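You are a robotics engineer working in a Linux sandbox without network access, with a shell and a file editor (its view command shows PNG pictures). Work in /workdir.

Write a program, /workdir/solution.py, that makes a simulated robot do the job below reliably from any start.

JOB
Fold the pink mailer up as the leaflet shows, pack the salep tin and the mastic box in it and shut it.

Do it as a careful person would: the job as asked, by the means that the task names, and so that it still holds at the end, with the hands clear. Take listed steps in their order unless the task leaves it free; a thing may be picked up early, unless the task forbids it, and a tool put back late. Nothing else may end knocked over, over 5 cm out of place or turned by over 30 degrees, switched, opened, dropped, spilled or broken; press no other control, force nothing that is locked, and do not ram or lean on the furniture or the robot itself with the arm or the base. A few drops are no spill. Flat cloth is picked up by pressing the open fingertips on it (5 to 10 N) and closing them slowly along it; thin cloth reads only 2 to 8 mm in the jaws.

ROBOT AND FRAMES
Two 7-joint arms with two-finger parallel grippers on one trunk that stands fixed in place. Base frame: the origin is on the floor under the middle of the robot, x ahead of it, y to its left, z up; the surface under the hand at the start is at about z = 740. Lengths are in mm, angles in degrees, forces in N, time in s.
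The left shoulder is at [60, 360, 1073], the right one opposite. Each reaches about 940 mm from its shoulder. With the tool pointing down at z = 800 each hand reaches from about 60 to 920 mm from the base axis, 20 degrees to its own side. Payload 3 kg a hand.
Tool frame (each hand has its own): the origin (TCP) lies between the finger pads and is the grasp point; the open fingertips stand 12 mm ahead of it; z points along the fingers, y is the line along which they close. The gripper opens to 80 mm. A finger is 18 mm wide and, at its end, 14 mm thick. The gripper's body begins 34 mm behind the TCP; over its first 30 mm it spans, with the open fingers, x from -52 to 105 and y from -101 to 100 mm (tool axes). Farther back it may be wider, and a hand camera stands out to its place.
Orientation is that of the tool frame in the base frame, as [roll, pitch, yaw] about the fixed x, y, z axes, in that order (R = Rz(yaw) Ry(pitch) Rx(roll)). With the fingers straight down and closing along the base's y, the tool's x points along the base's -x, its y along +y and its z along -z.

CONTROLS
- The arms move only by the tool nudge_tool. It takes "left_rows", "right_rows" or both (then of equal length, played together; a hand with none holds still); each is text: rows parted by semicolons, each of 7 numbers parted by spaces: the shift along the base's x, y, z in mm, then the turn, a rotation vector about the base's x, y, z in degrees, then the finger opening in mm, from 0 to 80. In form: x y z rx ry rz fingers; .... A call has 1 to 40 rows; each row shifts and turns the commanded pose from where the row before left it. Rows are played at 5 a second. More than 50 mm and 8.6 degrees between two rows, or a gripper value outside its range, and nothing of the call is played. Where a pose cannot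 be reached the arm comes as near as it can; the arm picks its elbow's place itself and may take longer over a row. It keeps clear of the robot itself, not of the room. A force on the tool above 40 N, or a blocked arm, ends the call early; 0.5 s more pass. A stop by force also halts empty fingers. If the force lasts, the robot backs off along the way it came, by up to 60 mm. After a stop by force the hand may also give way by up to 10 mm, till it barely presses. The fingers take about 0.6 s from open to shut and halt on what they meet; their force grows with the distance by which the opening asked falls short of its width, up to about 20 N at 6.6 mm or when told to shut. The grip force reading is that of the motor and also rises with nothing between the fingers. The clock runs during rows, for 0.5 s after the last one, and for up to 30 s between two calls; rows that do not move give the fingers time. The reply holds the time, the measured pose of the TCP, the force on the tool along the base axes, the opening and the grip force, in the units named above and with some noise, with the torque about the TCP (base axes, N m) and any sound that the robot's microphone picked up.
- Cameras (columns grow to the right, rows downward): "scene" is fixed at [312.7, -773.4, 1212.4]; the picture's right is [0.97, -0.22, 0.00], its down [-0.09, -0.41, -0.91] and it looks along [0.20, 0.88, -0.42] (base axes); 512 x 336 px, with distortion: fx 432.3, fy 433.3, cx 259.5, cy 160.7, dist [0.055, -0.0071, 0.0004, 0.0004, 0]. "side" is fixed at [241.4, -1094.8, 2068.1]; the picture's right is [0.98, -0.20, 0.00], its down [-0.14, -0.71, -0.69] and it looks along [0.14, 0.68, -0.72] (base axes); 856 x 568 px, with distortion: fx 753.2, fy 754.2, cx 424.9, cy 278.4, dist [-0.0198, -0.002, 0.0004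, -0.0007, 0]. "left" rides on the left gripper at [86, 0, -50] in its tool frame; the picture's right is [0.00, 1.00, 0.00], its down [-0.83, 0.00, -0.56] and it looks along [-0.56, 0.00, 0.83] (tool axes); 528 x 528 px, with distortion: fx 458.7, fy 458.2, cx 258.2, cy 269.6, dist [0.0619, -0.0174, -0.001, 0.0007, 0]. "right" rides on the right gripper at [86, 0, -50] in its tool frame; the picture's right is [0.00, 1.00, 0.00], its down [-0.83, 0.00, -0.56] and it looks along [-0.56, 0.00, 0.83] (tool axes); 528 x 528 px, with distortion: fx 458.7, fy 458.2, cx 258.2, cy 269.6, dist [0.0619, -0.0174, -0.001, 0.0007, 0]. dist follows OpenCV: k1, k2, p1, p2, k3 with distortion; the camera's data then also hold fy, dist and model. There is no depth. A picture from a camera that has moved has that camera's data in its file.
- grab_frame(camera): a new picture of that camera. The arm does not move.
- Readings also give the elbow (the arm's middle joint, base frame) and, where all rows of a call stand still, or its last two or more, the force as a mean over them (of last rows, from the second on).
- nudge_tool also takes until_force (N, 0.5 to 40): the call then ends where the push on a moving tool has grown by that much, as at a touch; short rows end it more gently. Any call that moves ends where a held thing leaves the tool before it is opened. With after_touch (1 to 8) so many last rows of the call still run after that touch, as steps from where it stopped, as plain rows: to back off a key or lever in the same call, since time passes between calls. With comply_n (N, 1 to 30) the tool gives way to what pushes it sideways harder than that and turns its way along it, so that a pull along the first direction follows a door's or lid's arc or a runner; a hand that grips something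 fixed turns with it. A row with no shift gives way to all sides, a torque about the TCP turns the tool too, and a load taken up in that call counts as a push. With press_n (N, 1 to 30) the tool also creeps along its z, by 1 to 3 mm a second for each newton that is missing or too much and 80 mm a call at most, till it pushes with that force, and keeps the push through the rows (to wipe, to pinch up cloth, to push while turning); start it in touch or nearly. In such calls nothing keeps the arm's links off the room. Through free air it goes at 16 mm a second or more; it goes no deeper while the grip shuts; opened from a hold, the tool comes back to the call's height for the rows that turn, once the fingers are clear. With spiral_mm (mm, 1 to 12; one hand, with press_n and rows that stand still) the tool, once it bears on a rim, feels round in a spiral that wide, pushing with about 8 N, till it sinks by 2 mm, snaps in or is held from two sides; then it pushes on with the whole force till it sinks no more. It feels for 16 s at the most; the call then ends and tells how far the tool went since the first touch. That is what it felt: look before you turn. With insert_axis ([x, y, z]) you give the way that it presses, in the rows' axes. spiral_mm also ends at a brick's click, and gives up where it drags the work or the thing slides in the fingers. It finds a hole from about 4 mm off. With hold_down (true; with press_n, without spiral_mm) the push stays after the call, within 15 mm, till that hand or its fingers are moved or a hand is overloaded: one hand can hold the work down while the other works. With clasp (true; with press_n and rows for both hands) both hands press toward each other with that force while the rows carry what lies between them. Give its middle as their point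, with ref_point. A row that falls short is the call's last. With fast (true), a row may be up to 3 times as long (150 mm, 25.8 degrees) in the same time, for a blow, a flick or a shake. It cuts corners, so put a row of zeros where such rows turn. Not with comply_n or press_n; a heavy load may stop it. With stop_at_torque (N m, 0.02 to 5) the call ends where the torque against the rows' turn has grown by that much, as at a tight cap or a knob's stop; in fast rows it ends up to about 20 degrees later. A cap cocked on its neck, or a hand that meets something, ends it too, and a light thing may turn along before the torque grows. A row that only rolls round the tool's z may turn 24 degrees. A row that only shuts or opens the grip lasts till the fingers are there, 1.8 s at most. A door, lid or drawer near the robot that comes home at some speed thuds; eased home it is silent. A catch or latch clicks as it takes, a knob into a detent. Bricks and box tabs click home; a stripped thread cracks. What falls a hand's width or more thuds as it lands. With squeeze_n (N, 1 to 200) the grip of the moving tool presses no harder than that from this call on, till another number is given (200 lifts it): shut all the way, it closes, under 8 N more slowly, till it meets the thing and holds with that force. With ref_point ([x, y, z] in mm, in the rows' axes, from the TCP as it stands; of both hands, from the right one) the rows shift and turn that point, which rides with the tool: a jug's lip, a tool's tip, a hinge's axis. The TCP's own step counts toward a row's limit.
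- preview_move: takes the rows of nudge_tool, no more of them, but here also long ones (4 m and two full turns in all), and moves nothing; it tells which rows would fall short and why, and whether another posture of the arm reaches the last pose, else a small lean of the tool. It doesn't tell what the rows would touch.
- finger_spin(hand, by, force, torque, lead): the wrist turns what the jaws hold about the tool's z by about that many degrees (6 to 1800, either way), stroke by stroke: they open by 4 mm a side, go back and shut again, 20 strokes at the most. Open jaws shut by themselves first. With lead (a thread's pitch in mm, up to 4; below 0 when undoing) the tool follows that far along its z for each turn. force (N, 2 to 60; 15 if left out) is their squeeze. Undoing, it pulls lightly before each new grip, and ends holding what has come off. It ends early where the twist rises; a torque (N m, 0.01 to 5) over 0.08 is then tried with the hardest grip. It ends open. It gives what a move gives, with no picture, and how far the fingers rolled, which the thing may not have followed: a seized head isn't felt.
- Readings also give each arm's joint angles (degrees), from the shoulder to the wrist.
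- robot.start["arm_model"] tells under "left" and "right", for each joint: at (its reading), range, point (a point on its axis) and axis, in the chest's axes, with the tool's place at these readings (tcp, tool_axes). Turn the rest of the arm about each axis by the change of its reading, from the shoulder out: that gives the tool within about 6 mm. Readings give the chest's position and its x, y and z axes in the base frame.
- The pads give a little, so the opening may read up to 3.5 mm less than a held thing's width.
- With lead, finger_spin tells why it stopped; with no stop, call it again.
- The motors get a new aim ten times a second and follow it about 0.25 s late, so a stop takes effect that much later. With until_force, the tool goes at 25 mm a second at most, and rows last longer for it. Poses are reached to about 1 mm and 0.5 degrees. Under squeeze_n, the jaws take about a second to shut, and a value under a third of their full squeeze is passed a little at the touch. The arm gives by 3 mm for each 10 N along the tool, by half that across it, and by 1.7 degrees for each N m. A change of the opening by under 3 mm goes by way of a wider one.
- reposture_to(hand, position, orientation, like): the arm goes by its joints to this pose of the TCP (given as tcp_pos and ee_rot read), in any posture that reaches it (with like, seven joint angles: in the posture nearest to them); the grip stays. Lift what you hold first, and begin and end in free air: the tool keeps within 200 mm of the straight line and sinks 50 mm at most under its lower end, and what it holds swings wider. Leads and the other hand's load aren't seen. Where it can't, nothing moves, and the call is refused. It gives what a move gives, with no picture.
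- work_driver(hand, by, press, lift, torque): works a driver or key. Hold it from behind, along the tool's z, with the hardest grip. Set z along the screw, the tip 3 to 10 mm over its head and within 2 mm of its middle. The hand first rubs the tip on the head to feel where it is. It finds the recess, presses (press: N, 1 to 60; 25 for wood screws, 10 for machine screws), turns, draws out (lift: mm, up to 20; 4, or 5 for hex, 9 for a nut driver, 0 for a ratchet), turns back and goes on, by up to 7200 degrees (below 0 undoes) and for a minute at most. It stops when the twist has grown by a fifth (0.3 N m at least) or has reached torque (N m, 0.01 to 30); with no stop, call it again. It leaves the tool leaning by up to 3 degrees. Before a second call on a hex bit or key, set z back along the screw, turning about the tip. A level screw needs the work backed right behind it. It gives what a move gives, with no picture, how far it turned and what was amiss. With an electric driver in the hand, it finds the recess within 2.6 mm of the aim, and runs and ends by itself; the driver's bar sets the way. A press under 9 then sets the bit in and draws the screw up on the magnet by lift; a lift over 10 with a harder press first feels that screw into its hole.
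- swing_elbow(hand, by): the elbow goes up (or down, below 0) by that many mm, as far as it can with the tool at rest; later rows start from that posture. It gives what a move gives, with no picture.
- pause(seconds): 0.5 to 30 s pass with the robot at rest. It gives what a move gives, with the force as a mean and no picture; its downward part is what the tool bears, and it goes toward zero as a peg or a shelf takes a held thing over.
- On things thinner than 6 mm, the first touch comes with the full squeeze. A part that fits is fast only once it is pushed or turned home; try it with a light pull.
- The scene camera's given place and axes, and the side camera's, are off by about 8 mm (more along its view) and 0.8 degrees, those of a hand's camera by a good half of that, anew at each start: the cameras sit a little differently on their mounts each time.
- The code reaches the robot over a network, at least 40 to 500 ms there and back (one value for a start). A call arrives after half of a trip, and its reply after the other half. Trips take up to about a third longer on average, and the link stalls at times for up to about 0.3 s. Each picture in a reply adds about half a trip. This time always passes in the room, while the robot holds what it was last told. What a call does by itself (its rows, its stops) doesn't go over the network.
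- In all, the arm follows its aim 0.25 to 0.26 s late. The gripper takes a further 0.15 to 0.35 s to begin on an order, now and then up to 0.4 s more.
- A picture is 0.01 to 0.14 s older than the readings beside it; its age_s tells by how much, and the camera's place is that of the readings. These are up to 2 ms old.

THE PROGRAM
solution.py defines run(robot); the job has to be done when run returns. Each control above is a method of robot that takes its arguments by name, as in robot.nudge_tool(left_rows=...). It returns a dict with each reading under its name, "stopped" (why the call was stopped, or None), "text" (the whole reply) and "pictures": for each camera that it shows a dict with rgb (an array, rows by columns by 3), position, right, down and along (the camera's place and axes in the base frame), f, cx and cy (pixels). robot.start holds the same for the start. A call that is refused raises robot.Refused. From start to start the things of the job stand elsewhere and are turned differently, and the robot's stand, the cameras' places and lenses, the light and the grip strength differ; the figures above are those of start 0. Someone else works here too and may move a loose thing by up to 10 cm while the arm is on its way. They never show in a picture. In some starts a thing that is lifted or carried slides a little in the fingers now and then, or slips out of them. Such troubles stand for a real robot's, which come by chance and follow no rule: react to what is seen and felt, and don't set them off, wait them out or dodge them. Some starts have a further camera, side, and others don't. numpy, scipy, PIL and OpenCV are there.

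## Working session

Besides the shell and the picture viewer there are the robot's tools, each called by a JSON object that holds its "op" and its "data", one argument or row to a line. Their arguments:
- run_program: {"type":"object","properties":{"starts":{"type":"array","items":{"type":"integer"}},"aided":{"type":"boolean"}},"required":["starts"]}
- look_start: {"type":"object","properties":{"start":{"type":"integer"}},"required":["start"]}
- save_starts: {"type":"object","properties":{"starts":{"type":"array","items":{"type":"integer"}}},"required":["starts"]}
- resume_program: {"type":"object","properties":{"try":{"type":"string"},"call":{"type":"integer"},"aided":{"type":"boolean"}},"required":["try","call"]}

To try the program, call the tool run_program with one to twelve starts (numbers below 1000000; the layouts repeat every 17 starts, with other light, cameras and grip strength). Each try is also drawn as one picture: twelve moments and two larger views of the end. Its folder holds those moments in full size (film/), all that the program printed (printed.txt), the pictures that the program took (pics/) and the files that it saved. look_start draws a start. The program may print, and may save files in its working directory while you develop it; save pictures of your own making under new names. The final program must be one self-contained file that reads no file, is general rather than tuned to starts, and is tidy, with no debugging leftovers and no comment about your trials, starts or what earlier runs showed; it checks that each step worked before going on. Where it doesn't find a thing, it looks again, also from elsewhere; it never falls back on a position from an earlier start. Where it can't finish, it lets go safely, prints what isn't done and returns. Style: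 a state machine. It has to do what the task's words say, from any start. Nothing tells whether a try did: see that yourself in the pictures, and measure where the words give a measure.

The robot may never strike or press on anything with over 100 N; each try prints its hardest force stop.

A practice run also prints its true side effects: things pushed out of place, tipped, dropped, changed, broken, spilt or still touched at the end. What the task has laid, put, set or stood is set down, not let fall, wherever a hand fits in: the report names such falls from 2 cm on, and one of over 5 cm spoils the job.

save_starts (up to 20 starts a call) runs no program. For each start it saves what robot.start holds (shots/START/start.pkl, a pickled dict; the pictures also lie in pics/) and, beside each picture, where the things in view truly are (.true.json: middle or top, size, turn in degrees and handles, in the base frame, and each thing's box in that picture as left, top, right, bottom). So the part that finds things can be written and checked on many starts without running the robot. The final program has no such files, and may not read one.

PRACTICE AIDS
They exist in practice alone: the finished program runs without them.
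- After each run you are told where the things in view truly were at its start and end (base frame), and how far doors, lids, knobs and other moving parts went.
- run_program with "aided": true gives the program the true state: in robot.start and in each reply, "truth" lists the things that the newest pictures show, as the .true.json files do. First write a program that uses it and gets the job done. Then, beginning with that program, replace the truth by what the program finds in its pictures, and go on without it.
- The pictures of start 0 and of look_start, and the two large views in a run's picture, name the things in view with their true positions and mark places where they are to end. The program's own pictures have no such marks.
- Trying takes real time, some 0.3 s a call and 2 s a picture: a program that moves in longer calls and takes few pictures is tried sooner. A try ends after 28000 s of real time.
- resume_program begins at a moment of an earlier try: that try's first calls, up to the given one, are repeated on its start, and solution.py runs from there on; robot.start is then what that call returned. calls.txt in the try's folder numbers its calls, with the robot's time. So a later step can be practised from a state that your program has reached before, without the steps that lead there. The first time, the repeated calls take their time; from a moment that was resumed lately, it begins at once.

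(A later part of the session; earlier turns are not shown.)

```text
truly, parts that move: pink mailer tuck flap turns from 90 (shut) to 0 (open) degrees: -0 at the start, -24.6 to 119.6 on the way, 88.4 at the end; pink mailer left lid wing turns from 90 (shut) to 0 (open) degrees: 0 at the start, 0 to 158.1 on the way, 92.5 at the end; pink mailer lid turns from 90 (shut) to 0 (open) degrees: -0 at the start, -42.9 to 91.2 on the way, 91.1 at the end; pink mailer right front ear turns from 90 (shut) to 0 (open) degrees: -0 at the start, -27.8 to 145 on the way, 89.5 at the end; pink mailer right inner wall turns from 90 (shut) to 0 (open) degrees: 0 at the start, -1 to 114.8 on the way, 96.1 at the end; pink mailer right wall top turns from 90 (shut) to 0 (open) degrees: 0 at the start, -1.4 to 98.8 on the way, 83.1 at the end; pink mailer left back ear turns from 90 (shut) to 0 (open) degrees: 0 at the start, -29.9 to 143.7 on the way, 89.5 at the end; pink mailer right lid wing turns from 90 (shut) to 0 (open) degrees: 0 at the start, 0 to 153.6 on the way, 90 at the end
The mailer is folded, packed and shut.

start 299: the program ran to its end; ended at 1172 s after 486 calls; force stops 0; side effects: none; picture: runs/066_start299/film.png
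truly, at the start (base frame, mm): pink mailer middle [575.0, 129.0, 741.0], turned -163.0 degrees; salep tin middle [505.0, 453.0, 748.0], turned -89.0 degrees; pink mailer inside top [576.0, 125.0, 743.0], turned -163.0 degrees; mastic box middle [412.0, -145.0, 748.0], turned 135.0 degrees; pink mailer right lid wing middle [532.0, -63.0, 741.0], turned to 0.0 degrees (shut 90.0, open 0.0); pink mailer front wall middle [549.0, 210.0, 741.0], turned to 0.0 degrees (shut 90.0, open 0.0); pink mailer lid middle [625.0, -33.0, 741.0], turned to -0.0 degrees (shut 90.0, open 0.0); pink mailer tuck flap middle [649.0, -110.0, 741.0], turned to -0.0 degrees (shut 90.0, open 0.0); pink mailer right back ear middle [495.0, 15.0, 741.0], turned to 0.0 degrees (shut 90.0, open 0.0); pink mailer left front ear middle [654.0, 242.0, 741.0], turned to -0.0 degrees (shut 90.0, open 0.0); pink mailer right front ear middle [445.0, 176.0, 741.0], turned to -0.0 degrees (shut 90.0, open 0.0); pink mailer back wall middle [600.0, 47.0, 741.0], turned to -0.0 degrees (shut 90.0, open 0.0); pink mailer right outer wall middle [463.0, 93.0, 741.0], turned to -0.0 degrees (shut 90.0, open 0.0); pink mailer left lid wing middle [719.0, -5.0, 741.0], turned to 0.0 degrees (shut 90.0, open 0.0); pink mailer right wall top middle [432.0, 84.0, 741.0], turned to 0.0 degrees (shut 90.0, open 0.0); pink mailer right inner wall middle [401.0, 74.0, 741.0], turned to 0.0 degrees (shut 90.0, open 0.0)
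truly, at the end (base frame, mm): pink mailer middle [511.0, -59.0, 741.0], turned -91.0 degrees; salep tin middle [515.0, -22.0, 751.0], turned 0.0 degrees; pink mailer inside top [515.0, -59.0, 743.0], turned -91.0 degrees; mastic box middle [516.0, -83.0, 751.0], turned 179.0 degrees; pink mailer right wall top middle [510.0, -145.0, 800.0], turned to 87.0 degrees (shut 90.0, open 0.0); pink mailer right outer wall middle [510.0, -148.0, 771.0], turned to 89.5 degrees (shut 90.0, open 0.0); pink mailer right back ear middle [541.0, -145.0, 769.0], turned to 89.5 degrees (shut 90.0, open 0.0); pink mailer right inner wall middle [510.0, -141.0, 771.0], turned to 92.3 degrees (shut 90.0, open 0.0); pink mailer right lid wing middle [510.0, -136.0, 776.0], turned to 91.9 degrees (shut 90.0, open 0.0); pink mailer right front ear middle [476.0, -144.0, 771.0], turned to 89.5 degrees (shut 90.0, open 0.0); pink mailer lid middle [511.0, -59.0, 797.0], turned to 91.1 degrees (shut 90.0, open 0.0); pink mailer back wall middle [567.0, -60.0, 771.0], turned to 91.3 degrees (shut 90.0, open 0.0); pink mailer tuck flap middle [457.0, -59.0, 769.0], turned to 88.4 degrees (shut 90.0, open 0.0); pink mailer front wall middle [452.0, -59.0, 770.0], turned to 85.9 degrees (shut 90.0, open 0.0); pink mailer left wall top middle [512.0, 26.0, 800.0], turned to 83.7 degrees (shut 90.0, open 0.0); pink mailer left outer wall middle [512.0, 29.0, 771.0], turned to 89.5 degrees (shut 90.0, open 0.0)
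truly, parts that move: pink mailer right lid wing turns from 90 (shut) to 0 (open) degrees: 0 at the start, 0 to 156.6 on the way, 91.9 at the end; pink mailer front wall turns from 90 (shut) to 0 (open) degrees: 0 at the start, 0 to 148.1 on the way, 85.9 at the end; pink mailer lid turns from 90 (shut) to 0 (open) degrees: -0 at the start, -43.3 to 91.2 on the way, 91.1 at the end; pink mailer tuck flap turns from 90 (shut) to 0 (open) degrees: -0 at the start, -24.2 to 119.2 on the way, 88.4 at the end; pink mailer right back ear turns from 90 (shut) to 0 (open) degrees: 0 at the start, -29.2 to 140.6 on the way, 89.5 at the end; pink mailer left front ear turns from 90 (shut) to 0 (open) degrees: -0 at the start, -27.2 to 143.8 on the way, 89.5 at the end; pink mailer right front ear turns from 90 (shut) to 0 (open) degrees: -0 at the start, -27.2 to 145.1 on the way, 89.5 at the end; pink mailer back wall turns from 90 (shut) to 0 (open) degrees: -0 at the start, -0.1 to 148.6 on the way, 91.3 at the end
The mailer is folded, packed and shut.

start 300: the program ran to its end; ended at 982 s after 470 calls; force stops 0; side effects: none; picture: runs/066_start300/film.png
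truly, at the start (base frame, mm): pink mailer middle [477.0, 75.0, 741.0], turned -30.0 degrees; salep tin middle [444.0, 423.0, 748.0], turned -39.0 degrees; pink mailer inside top [479.0, 78.0, 743.0], turned -30.0 degrees; mastic box middle [396.0, -109.0, 748.0], turned -28.0 degrees; pink mailer left lid wing middle [479.0, 272.0, 741.0], turned to 0.0 degrees (shut 90.0, open 0.0); pink mailer left back ear middle [425.0, 203.0, 741.0], turned to 0.0 degrees (shut 90.0, open 0.0); pink mailer lid middle [563.0, 221.0, 741.0], turned to -0.0 degrees (shut 90.0, open 0.0); pink mailer right front ear middle [529.0, -53.0, 741.0], turned to -0.0 degrees (shut 90.0, open 0.0); pink mailer tuck flap middle [604.0, 290.0, 741.0], turned to -0.0 degrees (shut 90.0, open 0.0); pink mailer front wall middle [434.0, 2.0, 741.0], turned to 0.0 degrees (shut 90.0, open 0.0); pink mailer back wall middle [521.0, 149.0, 741.0], turned to -0.0 degrees (shut 90.0, open 0.0); pink mailer right outer wall middle [578.0, 15.0, 741.0], turned to -0.0 degrees (shut 90.0, open 0.0); pink mailer right wall top middle [606.0, -1.0, 741.0], turned to 0.0 degrees (shut 90.0, open 0.0); pink mailer left outer wall middle [376.0, 135.0, 741.0], turned to -0.0 degrees (shut 90.0, open 0.0); pink mailer left wall top middle [348.0, 151.0, 741.0], turned to 0.0 degrees (shut 90.0, open 0.0); pink mailer right inner wall middle [634.0, -17.0, 741.0], turned to 0.0 degrees (shut 90.0, open 0.0)
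truly, at the end (base frame, mm): pink mailer middle [493.0, 61.0, 741.0], turned -87.0 degrees; salep tin middle [497.0, 98.0, 751.0], turned 3.0 degrees; pink mailer inside top [497.0, 61.0, 743.0], turned -87.0 degrees; mastic box middle [499.0, 40.0, 751.0], turned 3.0 degrees; pink mailer left wall top middle [488.0, 146.0, 800.0], turned to 88.1 degrees (shut 90.0, open 0.0); pink mailer left back ear middle [519.0, 148.0, 769.0], turned to 89.5 degrees (shut 90.0, open 0.0); pink mailer left outer wall middle [488.0, 150.0, 771.0], turned to 89.5 degrees (shut 90.0, open 0.0); pink mailer left lid wing middle [489.0, 138.0, 776.0], turned to 91.0 degrees (shut 90.0, open 0.0); pink mailer left inner wall middle [489.0, 142.0, 771.0], turned to 91.2 degrees (shut 90.0, open 0.0); pink mailer left front ear middle [455.0, 144.0, 771.0], turned to 89.5 degrees (shut 90.0, open 0.0); pink mailer lid middle [493.0, 61.0, 797.0], turned to 91.1 degrees (shut 90.0, open 0.0); pink mailer back wall middle [549.0, 64.0, 771.0], turned to 91.3 degrees (shut 90.0, open 0.0); pink mailer right wall top middle [497.0, -24.0, 800.0], turned to 84.4 degrees (shut 90.0, open 0.0); pink mailer tuck flap middle [439.0, 58.0, 769.0], turned to 88.4 degrees (shut 90.0, open 0.0); pink mailer front wall middle [435.0, 58.0, 770.0], turned to 86.5 degrees (shut 90.0, open 0.0); pink mailer right outer wall middle [498.0, -27.0, 771.0], turned to 89.5 degrees (shut 90.0, open 0.0)
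truly, parts that move: pink mailer left lid wing turns from 90 (shut) to 0 (open) degrees: 0 at the start, 0 to 155.3 on the way, 91 at the end; pink mailer left back ear turns from 90 (shut) to 0 (open) degrees: 0 at the start, -30.5 to 142.9 on the way, 89.5 at the end; pink mailer lid turns from 90 (shut) to 0 (open) degrees: -0 at the start, -43.7 to 91.2 on the way, 91.1 at the end; pink mailer right front ear turns from 90 (shut) to 0 (open) degrees: -0 at the start, -28.1 to 145.5 on the way, 89.5 at the end; pink mailer tuck flap turns from 90 (shut) to 0 (open) degrees: -0 at the start, -25.5 to 119.1 on the way, 88.4 at the end; pink mailer front wall turns from 90 (shut) to 0 (open) degrees: 0 at the start, 0 to 148.8 on the way, 86.5 at the end; pink mailer back wall turns from 90 (shut) to 0 (open) degrees: -0 at the start, -0 to 148.9 on the way, 91.3 at the end; pink mailer right outer wall turns from 90 (shut) to 0 (open) degrees: -0 at the start, -1.6 to 90.4 on the way, 89.5 at the end
The mailer is folded, packed and shut.

start 301: the program ran to its end; ended at 1081 s after 476 calls; force stops 0; side effects: none; picture: runs/066_start301/film.png
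truly, at the start (base frame, mm): pink mailer middle [462.0, -149.0, 741.0], turned -94.0 degrees; salep tin middle [428.0, 313.0, 748.0], turned -166.0 degrees; pink mailer inside top [466.0, -149.0, 743.0], turned -94.0 degrees; mastic box middle [364.0, -468.0, 748.0], turned -57.0 degrees; pink mailer left inner wall middle [474.0, 32.0, 741.0], turned to 0.0 degrees (shut 90.0, open 0.0); pink mailer right inner wall middle [450.0, -330.0, 741.0], turned to 0.0 degrees (shut 90.0, open 0.0); pink mailer left wall top middle [472.0, 1.0, 741.0], turned to 0.0 degrees (shut 90.0, open 0.0); pink mailer right wall top middle [452.0, -298.0, 741.0], turned to 0.0 degrees (shut 90.0, open 0.0); pink mailer right outer wall middle [454.0, -266.0, 741.0], turned to -0.0 degrees (shut 90.0, open 0.0); pink mailer left outer wall middle [470.0, -32.0, 741.0], turned to -0.0 degrees (shut 90.0, open 0.0); pink mailer left back ear middle [554.0, -45.0, 741.0], turned to 0.0 degrees (shut 90.0, open 0.0); pink mailer right back ear middle [539.0, -264.0, 741.0], turned to 0.0 degrees (shut 90.0, open 0.0); pink mailer right front ear middle [371.0, -253.0, 741.0], turned to -0.0 degrees (shut 90.0, open 0.0); pink mailer left lid wing middle [639.0, -62.0, 741.0], turned to 0.0 degrees (shut 90.0, open 0.0); pink mailer left front ear middle [386.0, -34.0, 741.0], turned to -0.0 degrees (shut 90.0, open 0.0); pink mailer right lid wing middle [625.0, -258.0, 741.0], turned to 0.0 degrees (shut 90.0, open 0.0)
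truly, at the end (base frame, mm): pink mailer middle [498.0, -63.0, 741.0], turned -91.0 degrees; salep tin middle [504.0, -28.0, 751.0], turned 179.0 degrees; pink mailer inside top [502.0, -63.0, 743.0], turned -91.0 degrees; mastic box middle [498.0, -84.0, 751.0], turned -1.0 degrees; pink mailer right wall top middle [496.0, -148.0, 800.0], turned to 88.8 degrees (shut 90.0, open 0.0); pink mailer right outer wall middle [496.0, -151.0, 771.0], turned to 89.5 degrees (shut 90.0, open 0.0); pink mailer right back ear middle [527.0, -149.0, 769.0], turned to 89.5 degrees (shut 90.0, open 0.0); pink mailer right lid wing middle [496.0, -139.0, 776.0], turned to 91.8 degrees (shut 90.0, open 0.0); pink mailer right inner wall middle [496.0, -144.0, 771.0], turned to 90.4 degrees (shut 90.0, open 0.0); pink mailer right front ear middle [462.0, -147.0, 771.0], turned to 89.5 degrees (shut 90.0, open 0.0); pink mailer lid middle [498.0, -63.0, 797.0], turned to 91.2 degrees (shut 90.0, open 0.0); pink mailer back wall middle [554.0, -64.0, 771.0], turned to 91.2 degrees (shut 90.0, open 0.0); pink mailer tuck flap middle [444.0, -62.0, 769.0], turned to 88.3 degrees (shut 90.0, open 0.0); pink mailer front wall middle [439.0, -61.0, 770.0], turned to 85.7 degrees (shut 90.0, open 0.0); pink mailer left wall top middle [500.0, 22.0, 800.0], turned to 85.1 degrees (shut 90.0, open 0.0); pink mailer left outer wall middle [500.0, 26.0, 771.0], turned to 89.5 degrees (shut 90.0, open 0.0)
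truly, parts that move: pink mailer left inner wall turns from 90 (shut) to 0 (open) degrees: 0 at the start, -1.2 to 115.4 on the way, 94.2 at the end; pink mailer right inner wall turns from 90 (shut) to 0 (open) degrees: 0 at the start, -0.3 to 115.5 on the way, 90.4 at the end; pink mailer left wall top turns from 90 (shut) to 0 (open) degrees: 0 at the start, -1.6 to 98.4 on the way, 85.1 at the end; pink mailer right wall top turns from 90 (shut) to 0 (open) degrees: 0 at the start, -0.7 to 97.5 on the way, 88.8 at the end; pink mailer right outer wall turns from 90 (shut) to 0 (open) degrees: -0 at the start, -0 to 90.4 on the way, 89.5 at the end; pink mailer left outer wall turns from 90 (shut) to 0 (open) degrees: -0 at the start, -0.1 to 90.4 on the way, 89.5 at the end; pink mailer left back ear turns from 90 (shut) to 0 (open) degrees: 0 at the start, -27.8 to 142.2 on the way, 89.5 at the end; pink mailer right back ear turns from 90 (shut) to 0 (open) degrees: 0 at the start, -27.8 to 142 on the way, 89.5 at the end
The mailer is folded, packed and shut.

start 302: the program ran to its end; ended at 1111 s after 488 calls; force stops 2, the hardest at 40 N; side effects: none; picture: runs/066_start302/film.png
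truly, at the start (base frame, mm): pink mailer middle [570.0, 213.0, 741.0], turned -97.0 degrees; salep tin middle [496.0, 503.0, 748.0], turned -112.0 degrees; pink mailer inside top [574.0, 212.0, 743.0], turned -97.0 degrees; mastic box middle [473.0, -193.0, 748.0], turned -170.0 degrees; pink mailer right inner wall middle [548.0, 32.0, 741.0], turned to 0.0 degrees (shut 90.0, open 0.0); pink mailer right wall top middle [552.0, 64.0, 741.0], turned to 0.0 degrees (shut 90.0, open 0.0); pink mailer right outer wall middle [556.0, 96.0, 741.0], turned to -0.0 degrees (shut 90.0, open 0.0); pink mailer right front ear middle [473.0, 114.0, 741.0], turned to -0.0 degrees (shut 90.0, open 0.0); pink mailer right back ear middle [640.0, 93.0, 741.0], turned to 0.0 degrees (shut 90.0, open 0.0); pink mailer left front ear middle [500.0, 332.0, 741.0], turned to -0.0 degrees (shut 90.0, open 0.0); pink mailer left inner wall middle [592.0, 393.0, 741.0], turned to 0.0 degrees (shut 90.0, open 0.0); pink mailer front wall middle [485.0, 223.0, 741.0], turned to 0.0 degrees (shut 90.0, open 0.0); pink mailer left wall top middle [588.0, 362.0, 741.0], turned to 0.0 degrees (shut 90.0, open 0.0); pink mailer right lid wing middle [727.0, 94.0, 741.0], turned to 0.0 degrees (shut 90.0, open 0.0); pink mailer left outer wall middle [584.0, 329.0, 741.0], turned to -0.0 degrees (shut 90.0, open 0.0); pink mailer back wall middle [655.0, 202.0, 741.0], turned to -0.0 degrees (shut 90.0, open 0.0)
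truly, at the end (base frame, mm): pink mailer middle [501.0, -59.0, 741.0], turned -91.0 degrees; salep tin middle [504.0, -21.0, 751.0], turned -1.0 degrees; pink mailer inside top [505.0, -59.0, 743.0], turned -91.0 degrees; mastic box middle [504.0, -81.0, 751.0], turned 179.0 degrees; pink mailer right wall top middle [500.0, -144.0, 800.0], turned to 87.0 degrees (shut 90.0, open 0.0); pink mailer right outer wall middle [500.0, -148.0, 771.0], turned to 89.5 degrees (shut 90.0, open 0.0); pink mailer right back ear middle [531.0, -145.0, 769.0], turned to 89.5 degrees (shut 90.0, open 0.0); pink mailer right inner wall middle [500.0, -141.0, 771.0], turned to 92.3 degrees (shut 90.0, open 0.0); pink mailer right lid wing middle [500.0, -136.0, 776.0], turned to 91.5 degrees (shut 90.0, open 0.0); pink mailer right front ear middle [467.0, -144.0, 770.0], turned to 89.5 degrees (shut 90.0, open 0.0); pink mailer lid middle [501.0, -59.0, 797.0], turned to 91.1 degrees (shut 90.0, open 0.0); pink mailer back wall middle [557.0, -60.0, 771.0], turned to 91.3 degrees (shut 90.0, open 0.0); pink mailer left wall top middle [502.0, 26.0, 800.0], turned to 86.3 degrees (shut 90.0, open 0.0); pink mailer tuck flap middle [447.0, -58.0, 769.0], turned to 88.4 degrees (shut 90.0, open 0.0); pink mailer front wall middle [443.0, -58.0, 770.0], turned to 87.0 degrees (shut 90.0, open 0.0); pink mailer left outer wall middle [502.0, 29.0, 771.0], turned to 89.5 degrees (shut 90.0, open 0.0)
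truly, parts that move: pink mailer right inner wall turns from 90 (shut) to 0 (open) degrees: 0 at the start, -0.2 to 107.6 on the way, 92.3 at the end; pink mailer right wall top turns from 90 (shut) to 0 (open) degrees: 0 at the start, -0.6 to 98.4 on the way, 87 at the end; pink mailer right outer wall turns from 90 (shut) to 0 (open) degrees: -0 at the start, -0 to 90.4 on the way, 89.5 at the end; pink mailer right front ear turns from 90 (shut) to 0 (open) degrees: -0 at the start, -27.8 to 147.1 on the way, 89.5 at the end; pink mailer right back ear turns from 90 (shut) to 0 (open) degrees: 0 at the start, -36.1 to 141 on the way, 89.5 at the end; pink mailer left front ear turns from 90 (shut) to 0 (open) degrees: -0 at the start, -27.8 to 146.3 on the way, 89.5 at the end; pink mailer left inner wall turns from 90 (shut) to 0 (open) degrees: 0 at the start, -1.1 to 108.3 on the way, 93 at the end; pink mailer front wall turns from 90 (shut) to 0 (open) degrees: 0 at the start, 0 to 148.2 on the way, 87 at the end
The mailer is folded, packed and shut.

start 304: the program ran to its end; ended at 1033 s after 518 calls; force stops 0; side effects: none; picture: runs/066_start304/film.png
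truly, at the start (base frame, mm): pink mailer middle [599.0, 77.0, 741.0], turned 180.0 degrees; salep tin middle [537.0, 321.0, 748.0], turned 17.0 degrees; pink mailer inside top [599.0, 73.0, 743.0], turned 180.0 degrees; mastic box middle [590.0, -238.0, 748.0], turned 161.0 degrees; pink mailer lid middle [598.0, -93.0, 741.0], turned to -0.0 degrees (shut 90.0, open 0.0); pink mailer tuck flap middle [598.0, -173.0, 741.0], turned to -0.0 degrees (shut 90.0, open 0.0); pink mailer left lid wing middle [697.0, -94.0, 741.0], turned to 0.0 degrees (shut 90.0, open 0.0); pink mailer back wall middle [599.0, -9.0, 741.0], turned to -0.0 degrees (shut 90.0, open 0.0); pink mailer right lid wing middle [500.0, -93.0, 741.0], turned to 0.0 degrees (shut 90.0, open 0.0); pink mailer left back ear middle [709.0, -8.0, 741.0], turned to 0.0 degrees (shut 90.0, open 0.0); pink mailer right back ear middle [489.0, -7.0, 741.0], turned to 0.0 degrees (shut 90.0, open 0.0); pink mailer left outer wall middle [717.0, 76.0, 741.0], turned to -0.0 degrees (shut 90.0, open 0.0); pink mailer right outer wall middle [482.0, 77.0, 741.0], turned to -0.0 degrees (shut 90.0, open 0.0); pink mailer left wall top middle [749.0, 76.0, 741.0], turned to 0.0 degrees (shut 90.0, open 0.0); pink mailer right wall top middle [449.0, 77.0, 741.0], turned to 0.0 degrees (shut 90.0, open 0.0); pink mailer left inner wall middle [781.0, 76.0, 741.0], turned to 0.0 degrees (shut 90.0, open 0.0)
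truly, at the end (base frame, mm): pink mailer middle [531.0, -58.0, 741.0], turned -92.0 degrees; salep tin middle [534.0, -25.0, 751.0], turned -2.0 degrees; pink mailer inside top [535.0, -59.0, 743.0], turned -92.0 degrees; mastic box middle [531.0, -80.0, 751.0], turned 178.0 degrees; pink mailer right wall top middle [528.0, -144.0, 800.0], turned to 86.6 degrees (shut 90.0, open 0.0); pink mailer right outer wall middle [528.0, -147.0, 771.0], turned to 89.5 degrees (shut 90.0, open 0.0); pink mailer right back ear middle [559.0, -145.0, 769.0], turned to 89.5 degrees (shut 90.0, open 0.0); pink mailer right lid wing middle [528.0, -135.0, 776.0], turned to 90.5 degrees (shut 90.0, open 0.0); pink mailer right inner wall middle [528.0, -140.0, 771.0], turned to 92.7 degrees (shut 90.0, open 0.0); pink mailer right front ear middle [495.0, -142.0, 770.0], turned to 89.5 degrees (shut 90.0, open 0.0); pink mailer lid middle [531.0, -58.0, 797.0], turned to 91.2 degrees (shut 90.0, open 0.0); pink mailer back wall middle [587.0, -60.0, 771.0], turned to 91.1 degrees (shut 90.0, open 0.0); pink mailer tuck flap middle [477.0, -56.0, 769.0], turned to 88.3 degrees (shut 90.0, open 0.0); pink mailer front wall middle [473.0, -56.0, 770.0], turned to 87.0 degrees (shut 90.0, open 0.0); pink mailer left wall top middle [534.0, 27.0, 800.0], turned to 82.3 degrees (shut 90.0, open 0.0); pink mailer left outer wall middle [534.0, 30.0, 771.0], turned to 89.6 degrees (shut 90.0, open 0.0)
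truly, parts that move: pink mailer lid turns from 90 (shut) to 0 (open) degrees: -0 at the start, -43.3 to 91.3 on the way, 91.2 at the end; pink mailer tuck flap turns from 90 (shut) to 0 (open) degrees: -0 at the start, -25.9 to 118.7 on the way, 88.3 at the end; pink mailer left lid wing turns from 90 (shut) to 0 (open) degrees: 0 at the start, 0 to 159.6 on the way, 92.7 at the end; pink mailer back wall turns from 90 (shut) to 0 (open) degrees: -0 at the start, -0.1 to 148.5 on the way, 91.1 at the end; pink mailer right lid wing turns from 90 (shut) to 0 (open) degrees: 0 at the start, 0 to 154.7 on the way, 90.5 at the end; pink mailer left back ear turns from 90 (shut) to 0 (open) degrees: 0 at the start, -28.5 to 142.7 on the way, 89.5 at the end; pink mailer right back ear turns from 90 (shut) to 0 (open) degrees: 0 at the start, -28.5 to 139.8 on the way, 89.5 at the end; pink mailer left outer wall turns from 90 (shut) to 0 (open) degrees: -0 at the start, -0.3 to 90.4 on the way, 89.6 at the end
Could not pack the mastic box: the mastic box slipped out of the fingers.
The mailer is folded, packed and shut.

start 305: the program ran to its end; ended at 1072 s after 488 calls; force stops 0; side effects: none; picture: runs/066_start305/film.png
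truly, at the start (base frame, mm): pink mailer middle [585.0, 81.0, 741.0], turned -91.0 degrees; salep tin middle [654.0, 350.0, 748.0], turned 132.0 degrees; pink mailer inside top [589.0, 81.0, 743.0], turned -91.0 degrees; mastic box middle [658.0, -283.0, 748.0], turned -135.0 degrees; pink mailer right inner wall middle [580.0, -101.0, 741.0], turned to 0.0 degrees (shut 90.0, open 0.0); pink mailer right wall top middle [581.0, -69.0, 741.0], turned to 0.0 degrees (shut 90.0, open 0.0); pink mailer right outer wall middle [582.0, -37.0, 741.0], turned to -0.0 degrees (shut 90.0, open 0.0); pink mailer right back ear middle [666.0, -31.0, 741.0], turned to 0.0 degrees (shut 90.0, open 0.0); pink mailer right front ear middle [498.0, -27.0, 741.0], turned to -0.0 degrees (shut 90.0, open 0.0); pink mailer right lid wing middle [752.0, -22.0, 741.0], turned to 0.0 degrees (shut 90.0, open 0.0); pink mailer back wall middle [670.0, 79.0, 741.0], turned to -0.0 degrees (shut 90.0, open 0.0); pink mailer front wall middle [499.0, 83.0, 741.0], turned to 0.0 degrees (shut 90.0, open 0.0); pink mailer lid middle [754.0, 77.0, 741.0], turned to -0.0 degrees (shut 90.0, open 0.0)
truly, at the end (base frame, mm): pink mailer middle [519.0, -63.0, 741.0], turned -91.0 degrees; salep tin middle [523.0, -27.0, 751.0], turned 179.0 degrees; pink mailer inside top [523.0, -63.0, 743.0], turned -91.0 degrees; mastic box middle [521.0, -86.0, 751.0], turned 178.0 degrees; pink mailer right wall top middle [517.0, -148.0, 800.0], turned to 88.8 degrees (shut 90.0, open 0.0); pink mailer right outer wall middle [517.0, -151.0, 771.0], turned to 89.5 degrees (shut 90.0, open 0.0); pink mailer right back ear middle [548.0, -149.0, 769.0], turned to 89.5 degrees (shut 90.0, open 0.0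); pink mailer right lid wing middle [518.0, -139.0, 776.0], turned to 91.1 degrees (shut 90.0, open 0.0); pink mailer right inner wall middle [517.0, -144.0, 771.0], turned to 90.5 degrees (shut 90.0, open 0.0); pink mailer right front ear middle [484.0, -147.0, 771.0], turned to 89.5 degrees (shut 90.0, open 0.0); pink mailer lid middle [519.0, -63.0, 797.0], turned to 91.1 degrees (shut 90.0, open 0.0); pink mailer back wall middle [575.0, -64.0, 771.0], turned to 91.3 degrees (shut 90.0, open 0.0); pink mailer tuck flap middle [465.0, -62.0, 769.0], turned to 88.4 degrees (shut 90.0, open 0.0); pink mailer front wall middle [461.0, -62.0, 770.0], turned to 86.6 degrees (shut 90.0, open 0.0); pink mailer left wall top middle [521.0, 22.0, 800.0], turned to 83.3 degrees (shut 90.0, open 0.0); pink mailer left outer wall middle [521.0, 26.0, 771.0], turned to 89.5 degrees (shut 90.0, open 0.0)
truly, parts that move: pink mailer right inner wall turns from 90 (shut) to 0 (open) degrees: 0 at the start, -0.3 to 113.8 on the way, 90.5 at the end; pink mailer right wall top turns from 90 (shut) to 0 (open) degrees: 0 at the start, -0.6 to 98.3 on the way, 88.8 at the end; pink mailer right outer wall turns from 90 (shut) to 0 (open) degrees: -0 at the start, -0 to 90.4 on the way, 89.5 at the end; pink mailer right back ear turns from 90 (shut) to 0 (open) degrees: 0 at the start, -32.4 to 141.7 on the way, 89.5 at the end; pink mailer right front ear turns from 90 (shut) to 0 (open) degrees: -0 at the start, -28.3 to 142.3 on the way, 89.5 at the end; pink mailer right lid wing turns from 90 (shut) to 0 (open) degrees: 0 at the start, 0 to 155.4 on the way, 91.1 at the end; pink mailer back wall turns from 90 (shut) to 0 (open) degrees: -0 at the start, -0 to 149.3 on the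 way, 91.3 at the end; pink mailer front wall turns from 90 (shut) to 0 (open) degrees: 0 at the start, 0 to 148.8 on the way, 86.6 at the end
The mailer is folded, packed and shut.

start 306: the program ran to its end; ended at 1185 s after 523 calls; force stops 0; side effects: none; picture: runs/066_start306/film.png
truly, at the start (base frame, mm): pink mailer middle [422.0, 156.0, 741.0], turned -135.0 degrees; salep tin middle [364.0, 364.0, 748.0], turned -112.0 degrees; pink mailer inside top [425.0, 153.0, 743.0], turned -135.0 degrees; mastic box middle [492.0, -273.0, 748.0], turned 178.0 degrees; pink mailer right lid wing middle [472.0, -35.0, 741.0], turned to 0.0 degrees (shut 90.0, open 0.0); pink mailer right back ear middle [403.0, 18.0, 741.0], turned to 0.0 degrees (shut 90.0, open 0.0); pink mailer left front ear middle [441.0, 293.0, 741.0], turned to -0.0 degrees (shut 90.0, open 0.0); pink mailer right wall top middle [316.0, 50.0, 741.0], turned to 0.0 degrees (shut 90.0, open 0.0); pink mailer right inner wall middle [293.0, 28.0, 741.0], turned to 0.0 degrees (shut 90.0, open 0.0); pink mailer right outer wall middle [339.0, 73.0, 741.0], turned to -0.0 degrees (shut 90.0, open 0.0); pink mailer left outer wall middle [505.0, 238.0, 741.0], turned to -0.0 degrees (shut 90.0, open 0.0); pink mailer front wall middle [362.0, 216.0, 741.0], turned to 0.0 degrees (shut 90.0, open 0.0); pink mailer left wall top middle [528.0, 261.0, 741.0], turned to 0.0 degrees (shut 90.0, open 0.0); pink mailer lid middle [541.0, 35.0, 741.0], turned to -0.0 degrees (shut 90.0, open 0.0); pink mailer back wall middle [482.0, 95.0, 741.0], turned to -0.0 degrees (shut 90.0, open 0.0); pink mailer left inner wall middle [551.0, 284.0, 741.0], turned to 0.0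 degrees (shut 90.0, open 0.0)
truly, at the end (base frame, mm): pink mailer middle [496.0, -59.0, 741.0], turned -91.0 degrees; salep tin middle [504.0, -22.0, 751.0], turned -1.0 degrees; pink mailer inside top [500.0, -59.0, 743.0], turned -91.0 degrees; mastic box middle [501.0, -81.0, 751.0], turned 178.0 degrees; pink mailer right wall top middle [494.0, -144.0, 800.0], turned to 86.6 degrees (shut 90.0, open 0.0); pink mailer right back ear middle [525.0, -145.0, 769.0], turned to 89.5 degrees (shut 90.0, open 0.0); pink mailer right outer wall middle [494.0, -147.0, 771.0], turned to 89.5 degrees (shut 90.0, open 0.0); pink mailer right inner wall middle [494.0, -140.0, 771.0], turned to 92.7 degrees (shut 90.0, open 0.0); pink mailer right lid wing middle [495.0, -136.0, 776.0], turned to 91.0 degrees (shut 90.0, open 0.0); pink mailer right front ear middle [461.0, -143.0, 771.0], turned to 89.5 degrees (shut 90.0, open 0.0); pink mailer lid middle [497.0, -59.0, 797.0], turned to 91.1 degrees (shut 90.0, open 0.0); pink mailer back wall middle [552.0, -60.0, 771.0], turned to 91.3 degrees (shut 90.0, open 0.0); pink mailer left wall top middle [498.0, 26.0, 800.0], turned to 81.7 degrees (shut 90.0, open 0.0); pink mailer tuck flap middle [442.0, -58.0, 769.0], turned to 88.4 degrees (shut 90.0, open 0.0); pink mailer front wall middle [438.0, -58.0, 770.0], turned to 86.2 degrees (shut 90.0, open 0.0); pink mailer left outer wall middle [498.0, 30.0, 771.0], turned to 89.6 degrees (shut 90.0, open 0.0)
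truly, parts that move: pink mailer right lid wing turns from 90 (shut) to 0 (open) degrees: 0 at the start, 0 to 156.1 on the way, 91 at the end; pink mailer right back ear turns from 90 (shut) to 0 (open) degrees: 0 at the start, -28.3 to 142.1 on the way, 89.5 at the end; pink mailer left front ear turns from 90 (shut) to 0 (open) degrees: -0 at the start, -26.7 to 145 on the way, 89.5 at the end; pink mailer right wall top turns from 90 (shut) to 0 (open) degrees: 0 at the start, -0.6 to 97.7 on the way, 86.6 at the end; pink mailer right inner wall turns from 90 (shut) to 0 (open) degrees: 0 at the start, -0.3 to 116.2 on the way, 92.7 at the end; pink mailer right outer wall turns from 90 (shut) to 0 (open) degrees: -0 at the start, -0.1 to 90.4 on the way, 89.5 at the end; pink mailer left outer wall turns from 90 (shut) to 0 (open) degrees: -0 at the start, -1 to 90.4 on the way, 89.6 at the end; pink mailer front wall turns from 90 (shut) to 0 (open) degrees: 0 at the start, 0 to 147.9 on the way, 86.2 at the end
Could not pack the salep tin: the salep tin slipped out of the fingers.
The mailer is folded, packed and shut.

start 308: the program ran to its end; ended at 1113 s after 484 calls; force stops 2, the hardest at 40 N; side effects: none; picture: runs/066_start308/film.png
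truly, at the start (base frame, mm): pink mailer middle [635.0, 32.0, 741.0], turned 173.0 degrees; salep tin middle [743.0, 387.0, 748.0], turned 138.0 degrees; pink mailer inside top [635.0, 29.0, 743.0], turned 173.0 degrees; mastic box middle [591.0, -413.0, 748.0], turned -172.0 degrees; pink mailer tuck flap middle [605.0, -215.0, 741.0], turned to -0.0 degrees (shut 90.0, open 0.0); pink mailer lid middle [615.0, -136.0, 741.0], turned to -0.0 degrees (shut 90.0, open 0.0); pink mailer left lid wing middle [712.0, -149.0, 741.0], turned to 0.0 degrees (shut 90.0, open 0.0); pink mailer back wall middle [625.0, -53.0, 741.0], turned to -0.0 degrees (shut 90.0, open 0.0); pink mailer right lid wing middle [517.0, -125.0, 741.0], turned to 0.0 degrees (shut 90.0, open 0.0); pink mailer left back ear middle [734.0, -64.0, 741.0], turned to 0.0 degrees (shut 90.0, open 0.0); pink mailer right front ear middle [536.0, 129.0, 741.0], turned to -0.0 degrees (shut 90.0, open 0.0); pink mailer right back ear middle [516.0, -38.0, 741.0], turned to 0.0 degrees (shut 90.0, open 0.0); pink mailer left outer wall middle [752.0, 18.0, 741.0], turned to -0.0 degrees (shut 90.0, open 0.0); pink mailer right inner wall middle [455.0, 55.0, 741.0], turned to -0.0 degrees (shut 90.0, open 0.0); pink mailer right wall top middle [486.0, 51.0, 741.0], turned to -0.0 degrees (shut 90.0, open 0.0); pink mailer front wall middle [645.0, 117.0, 741.0], turned to 0.0 degrees (shut 90.0, open 0.0)
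truly, at the end (base frame, mm): pink mailer middle [538.0, -59.0, 741.0], turned -92.0 degrees; salep tin middle [546.0, -23.0, 751.0], turned 178.0 degrees; mastic box middle [540.0, -81.0, 751.0], turned 178.0 degrees; pink mailer right wall top middle [535.0, -144.0, 800.0], turned to 86.2 degrees (shut 90.0, open 0.0); pink mailer right outer wall middle [535.0, -148.0, 771.0], turned to 89.5 degrees (shut 90.0, open 0.0); pink mailer right inner wall middle [535.0, -141.0, 771.0], turned to 93.1 degrees (shut 90.0, open 0.0); pink mailer right lid wing middle [535.0, -136.0, 776.0], turned to 91.4 degrees (shut 90.0, open 0.0); pink mailer right front ear middle [501.0, -143.0, 771.0], turned to 89.5 degrees (shut 90.0, open 0.0); pink mailer lid middle [538.0, -59.0, 797.0], turned to 91.1 degrees (shut 90.0, open 0.0); pink mailer back wall middle [594.0, -61.0, 771.0], turned to 91.2 degrees (shut 90.0, open 0.0); pink mailer tuck flap middle [484.0, -57.0, 769.0], turned to 88.3 degrees (shut 90.0, open 0.0); pink mailer front wall middle [480.0, -57.0, 770.0], turned to 86.2 degrees (shut 90.0, open 0.0); pink mailer left wall top middle [541.0, 26.0, 800.0], turned to 83.4 degrees (shut 90.0, open 0.0); pink mailer left outer wall middle [541.0, 29.0, 771.0], turned to 89.5 degrees (shut 90.0, open 0.0); pink mailer left front ear middle [508.0, 27.0, 771.0], turned to 89.5 degrees (shut 90.0, open 0.0); pink mailer left inner wall middle [541.0, 22.0, 772.0], turned to 95.9 degrees (shut 90.0, open 0.0)
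truly, parts that move: pink mailer tuck flap turns from 90 (shut) to 0 (open) degrees: -0 at the start, -26.4 to 118.8 on the way, 88.3 at the end; pink mailer lid turns from 90 (shut) to 0 (open) degrees: -0 at the start, -41.9 to 91.2 on the way, 91.1 at the end; pink mailer left lid wing turns from 90 (shut) to 0 (open) degrees: 0 at the start, 0 to 156.3 on the way, 90.6 at the end; pink mailer back wall turns from 90 (shut) to 0 (open) degrees: -0 at the start, -0.1 to 147.9 on the way, 91.2 at the end; pink mailer right lid wing turns from 90 (shut) to 0 (open) degrees: 0 at the start, 0 to 155.8 on the way, 91.4 at the end; pink mailer left back ear turns from 90 (shut) to 0 (open) degrees: 0 at the start, -27.8 to 141.1 on the way, 89.5 at the end; pink mailer right front ear turns from 90 (shut) to 0 (open) degrees: -0 at the start, -27.3 to 146.9 on the way, 89.5 at the end; pink mailer right back ear turns from 90 (shut) to 0 (open) degrees: 0 at the start, -27.8 to 143 on the way, 89.5 at the end
The mailer is folded, packed and shut.

start 311: the program ran to its end; ended at 1138 s after 530 calls; force stops 0; side effects: none; picture: runs/066_start311/film.png
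truly, at the start (base frame, mm): pink mailer middle [547.0, -9.0, 741.0], turned -127.0 degrees; salep tin middle [637.0, 335.0, 748.0], turned 74.0 degrees; pink mailer inside top [550.0, -12.0, 743.0], turned -127.0 degrees; mastic box middle [562.0, -356.0, 748.0], turned 74.0 degrees; pink mailer right lid wing middle [624.0, -190.0, 741.0], turned to 0.0 degrees (shut 90.0, open 0.0); pink mailer right back ear middle [548.0, -148.0, 741.0], turned to 0.0 degrees (shut 90.0, open 0.0); pink mailer left front ear middle [546.0, 129.0, 741.0], turned to -0.0 degrees (shut 90.0, open 0.0); pink mailer lid middle [682.0, -111.0, 741.0], turned to -0.0 degrees (shut 90.0, open 0.0); pink mailer tuck flap middle [746.0, -159.0, 741.0], turned to -0.0 degrees (shut 90.0, open 0.0); pink mailer back wall middle [615.0, -61.0, 741.0], turned to -0.0 degrees (shut 90.0, open 0.0); pink mailer right wall top middle [456.0, -129.0, 741.0], turned to 0.0 degrees (shut 90.0, open 0.0); pink mailer right outer wall middle [476.0, -103.0, 741.0], turned to -0.0 degrees (shut 90.0, open 0.0); pink mailer right inner wall middle [437.0, -154.0, 741.0], turned to 0.0 degrees (shut 90.0, open 0.0); pink mailer front wall middle [479.0, 42.0, 741.0], turned to 0.0 degrees (shut 90.0, open 0.0); pink mailer left outer wall middle [617.0, 85.0, 741.0], turned to -0.0 degrees (shut 90.0, open 0.0); pink mailer left wall top middle [637.0, 110.0, 741.0], turned to 0.0 degrees (shut 90.0, open 0.0)
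truly, at the end (base frame, mm): pink mailer middle [493.0, -58.0, 741.0], turned -91.0 degrees; salep tin middle [499.0, -21.0, 751.0], turned 0.0 degrees; pink mailer inside top [497.0, -58.0, 743.0], turned -91.0 degrees; mastic box middle [496.0, -81.0, 751.0], turned -1.0 degrees; pink mailer right wall top middle [491.0, -143.0, 800.0], turned to 89.2 degrees (shut 90.0, open 0.0); pink mailer right back ear middle [522.0, -144.0, 769.0], turned to 89.5 degrees (shut 90.0, open 0.0); pink mailer right outer wall middle [491.0, -147.0, 771.0], turned to 89.5 degrees (shut 90.0, open 0.0); pink mailer right lid wing middle [492.0, -135.0, 776.0], turned to 90.3 degrees (shut 90.0, open 0.0); pink mailer right inner wall middle [491.0, -140.0, 771.0], turned to 90.1 degrees (shut 90.0, open 0.0); pink mailer right front ear middle [458.0, -143.0, 770.0], turned to 89.5 degrees (shut 90.0, open 0.0); pink mailer lid middle [493.0, -58.0, 797.0], turned to 91.0 degrees (shut 90.0, open 0.0); pink mailer back wall middle [548.0, -59.0, 771.0], turned to 91.3 degrees (shut 90.0, open 0.0); pink mailer left wall top middle [494.0, 27.0, 800.0], turned to 83.5 degrees (shut 90.0, open 0.0); pink mailer tuck flap middle [439.0, -57.0, 769.0], turned to 88.5 degrees (shut 90.0, open 0.0); pink mailer front wall middle [435.0, -57.0, 770.0], turned to 87.0 degrees (shut 90.0, open 0.0); pink mailer left outer wall middle [494.0, 30.0, 771.0], turned to 89.6 degrees (shut 90.0, open 0.0)
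truly, parts that move: pink mailer right lid wing turns from 90 (shut) to 0 (open) degrees: 0 at the start, 0 to 154.1 on the way, 90.3 at the end; pink mailer right back ear turns from 90 (shut) to 0 (open) degrees: 0 at the start, -30.1 to 143.9 on the way, 89.5 at the end; pink mailer left front ear turns from 90 (shut) to 0 (open) degrees: -0 at the start, -27.8 to 147.5 on the way, 89.5 at the end; pink mailer lid turns from 90 (shut) to 0 (open) degrees: -0 at the start, -44.1 to 91.1 on the way, 91 at the end; pink mailer tuck flap turns from 90 (shut) to 0 (open) degrees: -0 at the start, -25.7 to 118.2 on the way, 88.5 at the end; pink mailer back wall turns from 90 (shut) to 0 (open) degrees: -0 at the start, -0.1 to 148.8 on the way, 91.3 at the end; pink mailer right wall top turns from 90 (shut) to 0 (open) degrees: 0 at the start, -0.6 to 98.5 on the way, 89.2 at the end; pink mailer right outer wall turns from 90 (shut) to 0 (open) degrees: -0 at the start, -0.6 to 90.4 on the way, 89.5 at the end
The mailer is folded, packed and shut.
```

```bash
cd /workdir && cat src/*.py > solution.py && python3 -m py_compile solution.py && cp solution.py old/solution_067.py; wc solution.py; awk 'length>120' solution.py | wc -l; grep "passed its limit" runs/066_*/log.txt | cut -c1-300; ls runs | tail -15
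```

```text
 1621  9034 77750 solution.py
0
runs/066_start297/log.txt:#54 bear:704 t=97 L[9.2 29.3 17.8] f[0.4 1.1 2.3] g80.1 |  | m 605 -50 741 y0 t0 stopped in row 3 (left hand): the force on the tool passed its limit at 40 N (the readings are from after the stop); the commanded pose is now the measured one
runs/066_start302/log.txt:#446 steer_lid:1512 t=1023 R[-2.7 -28.2 115.3] f[-0.6 -0.4 1.0] g61.8 | F=87 B=91 LID=50 T=82 lfe=90 lbe=90 lo=90 lt=86 li=93 rt=87 lw=93 rw=92 | m 497 -58 741 y-91 t0 stopped in row 2 (left hand): the force on the tool passed its limit at 40 N (the readings are from after 
runs/066_start302/log.txt:#452 steer_lid:1512 t=1033 R[-1.8 -24.7 106.4] f[0.1 0.9 0.6] g63.1 | F=87 B=91 LID=51 T=97 lfe=90 lbe=90 lo=90 lt=86 li=93 rt=87 lw=93 rw=92 | m 501 -59 741 y-91 t0 stopped in row 3 (left hand): the force on the tool passed its limit at 40 N (the readings are from after th
runs/066_start308/log.txt:#120 push_over:1077 t=246 R[-0.3 246.7 49.0] f[-0.2 1.1 -0.4] g29.9 | F=88 T=79 | m 601 75 742 y180 t0 stopped in row 23 (left hand): the force on the tool passed its limit at 40 N (the readings are from after the stop); the commanded pose is now the measured one
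runs/066_start308/log.txt:#208 square_back:1201 t=486 L[-86.7 21.9 44.5] f[-0.9 0.6 0.9] g2.7 | B=81 lfe=-12 rfe=86 lbe=88 rbe=83 | m 528 -60 742 y-90 t0 stopped in row 1 (right hand): the force on the tool passed its limit at 40 N (the readings are from after the stop); the commanded pose is now th
065_start244
065_start246
065_start252
066_start296
066_start297
066_start298
066_start299
066_start300
066_start301
066_start302
066_start304
066_start305
066_start306
066_start308
066_start311
```

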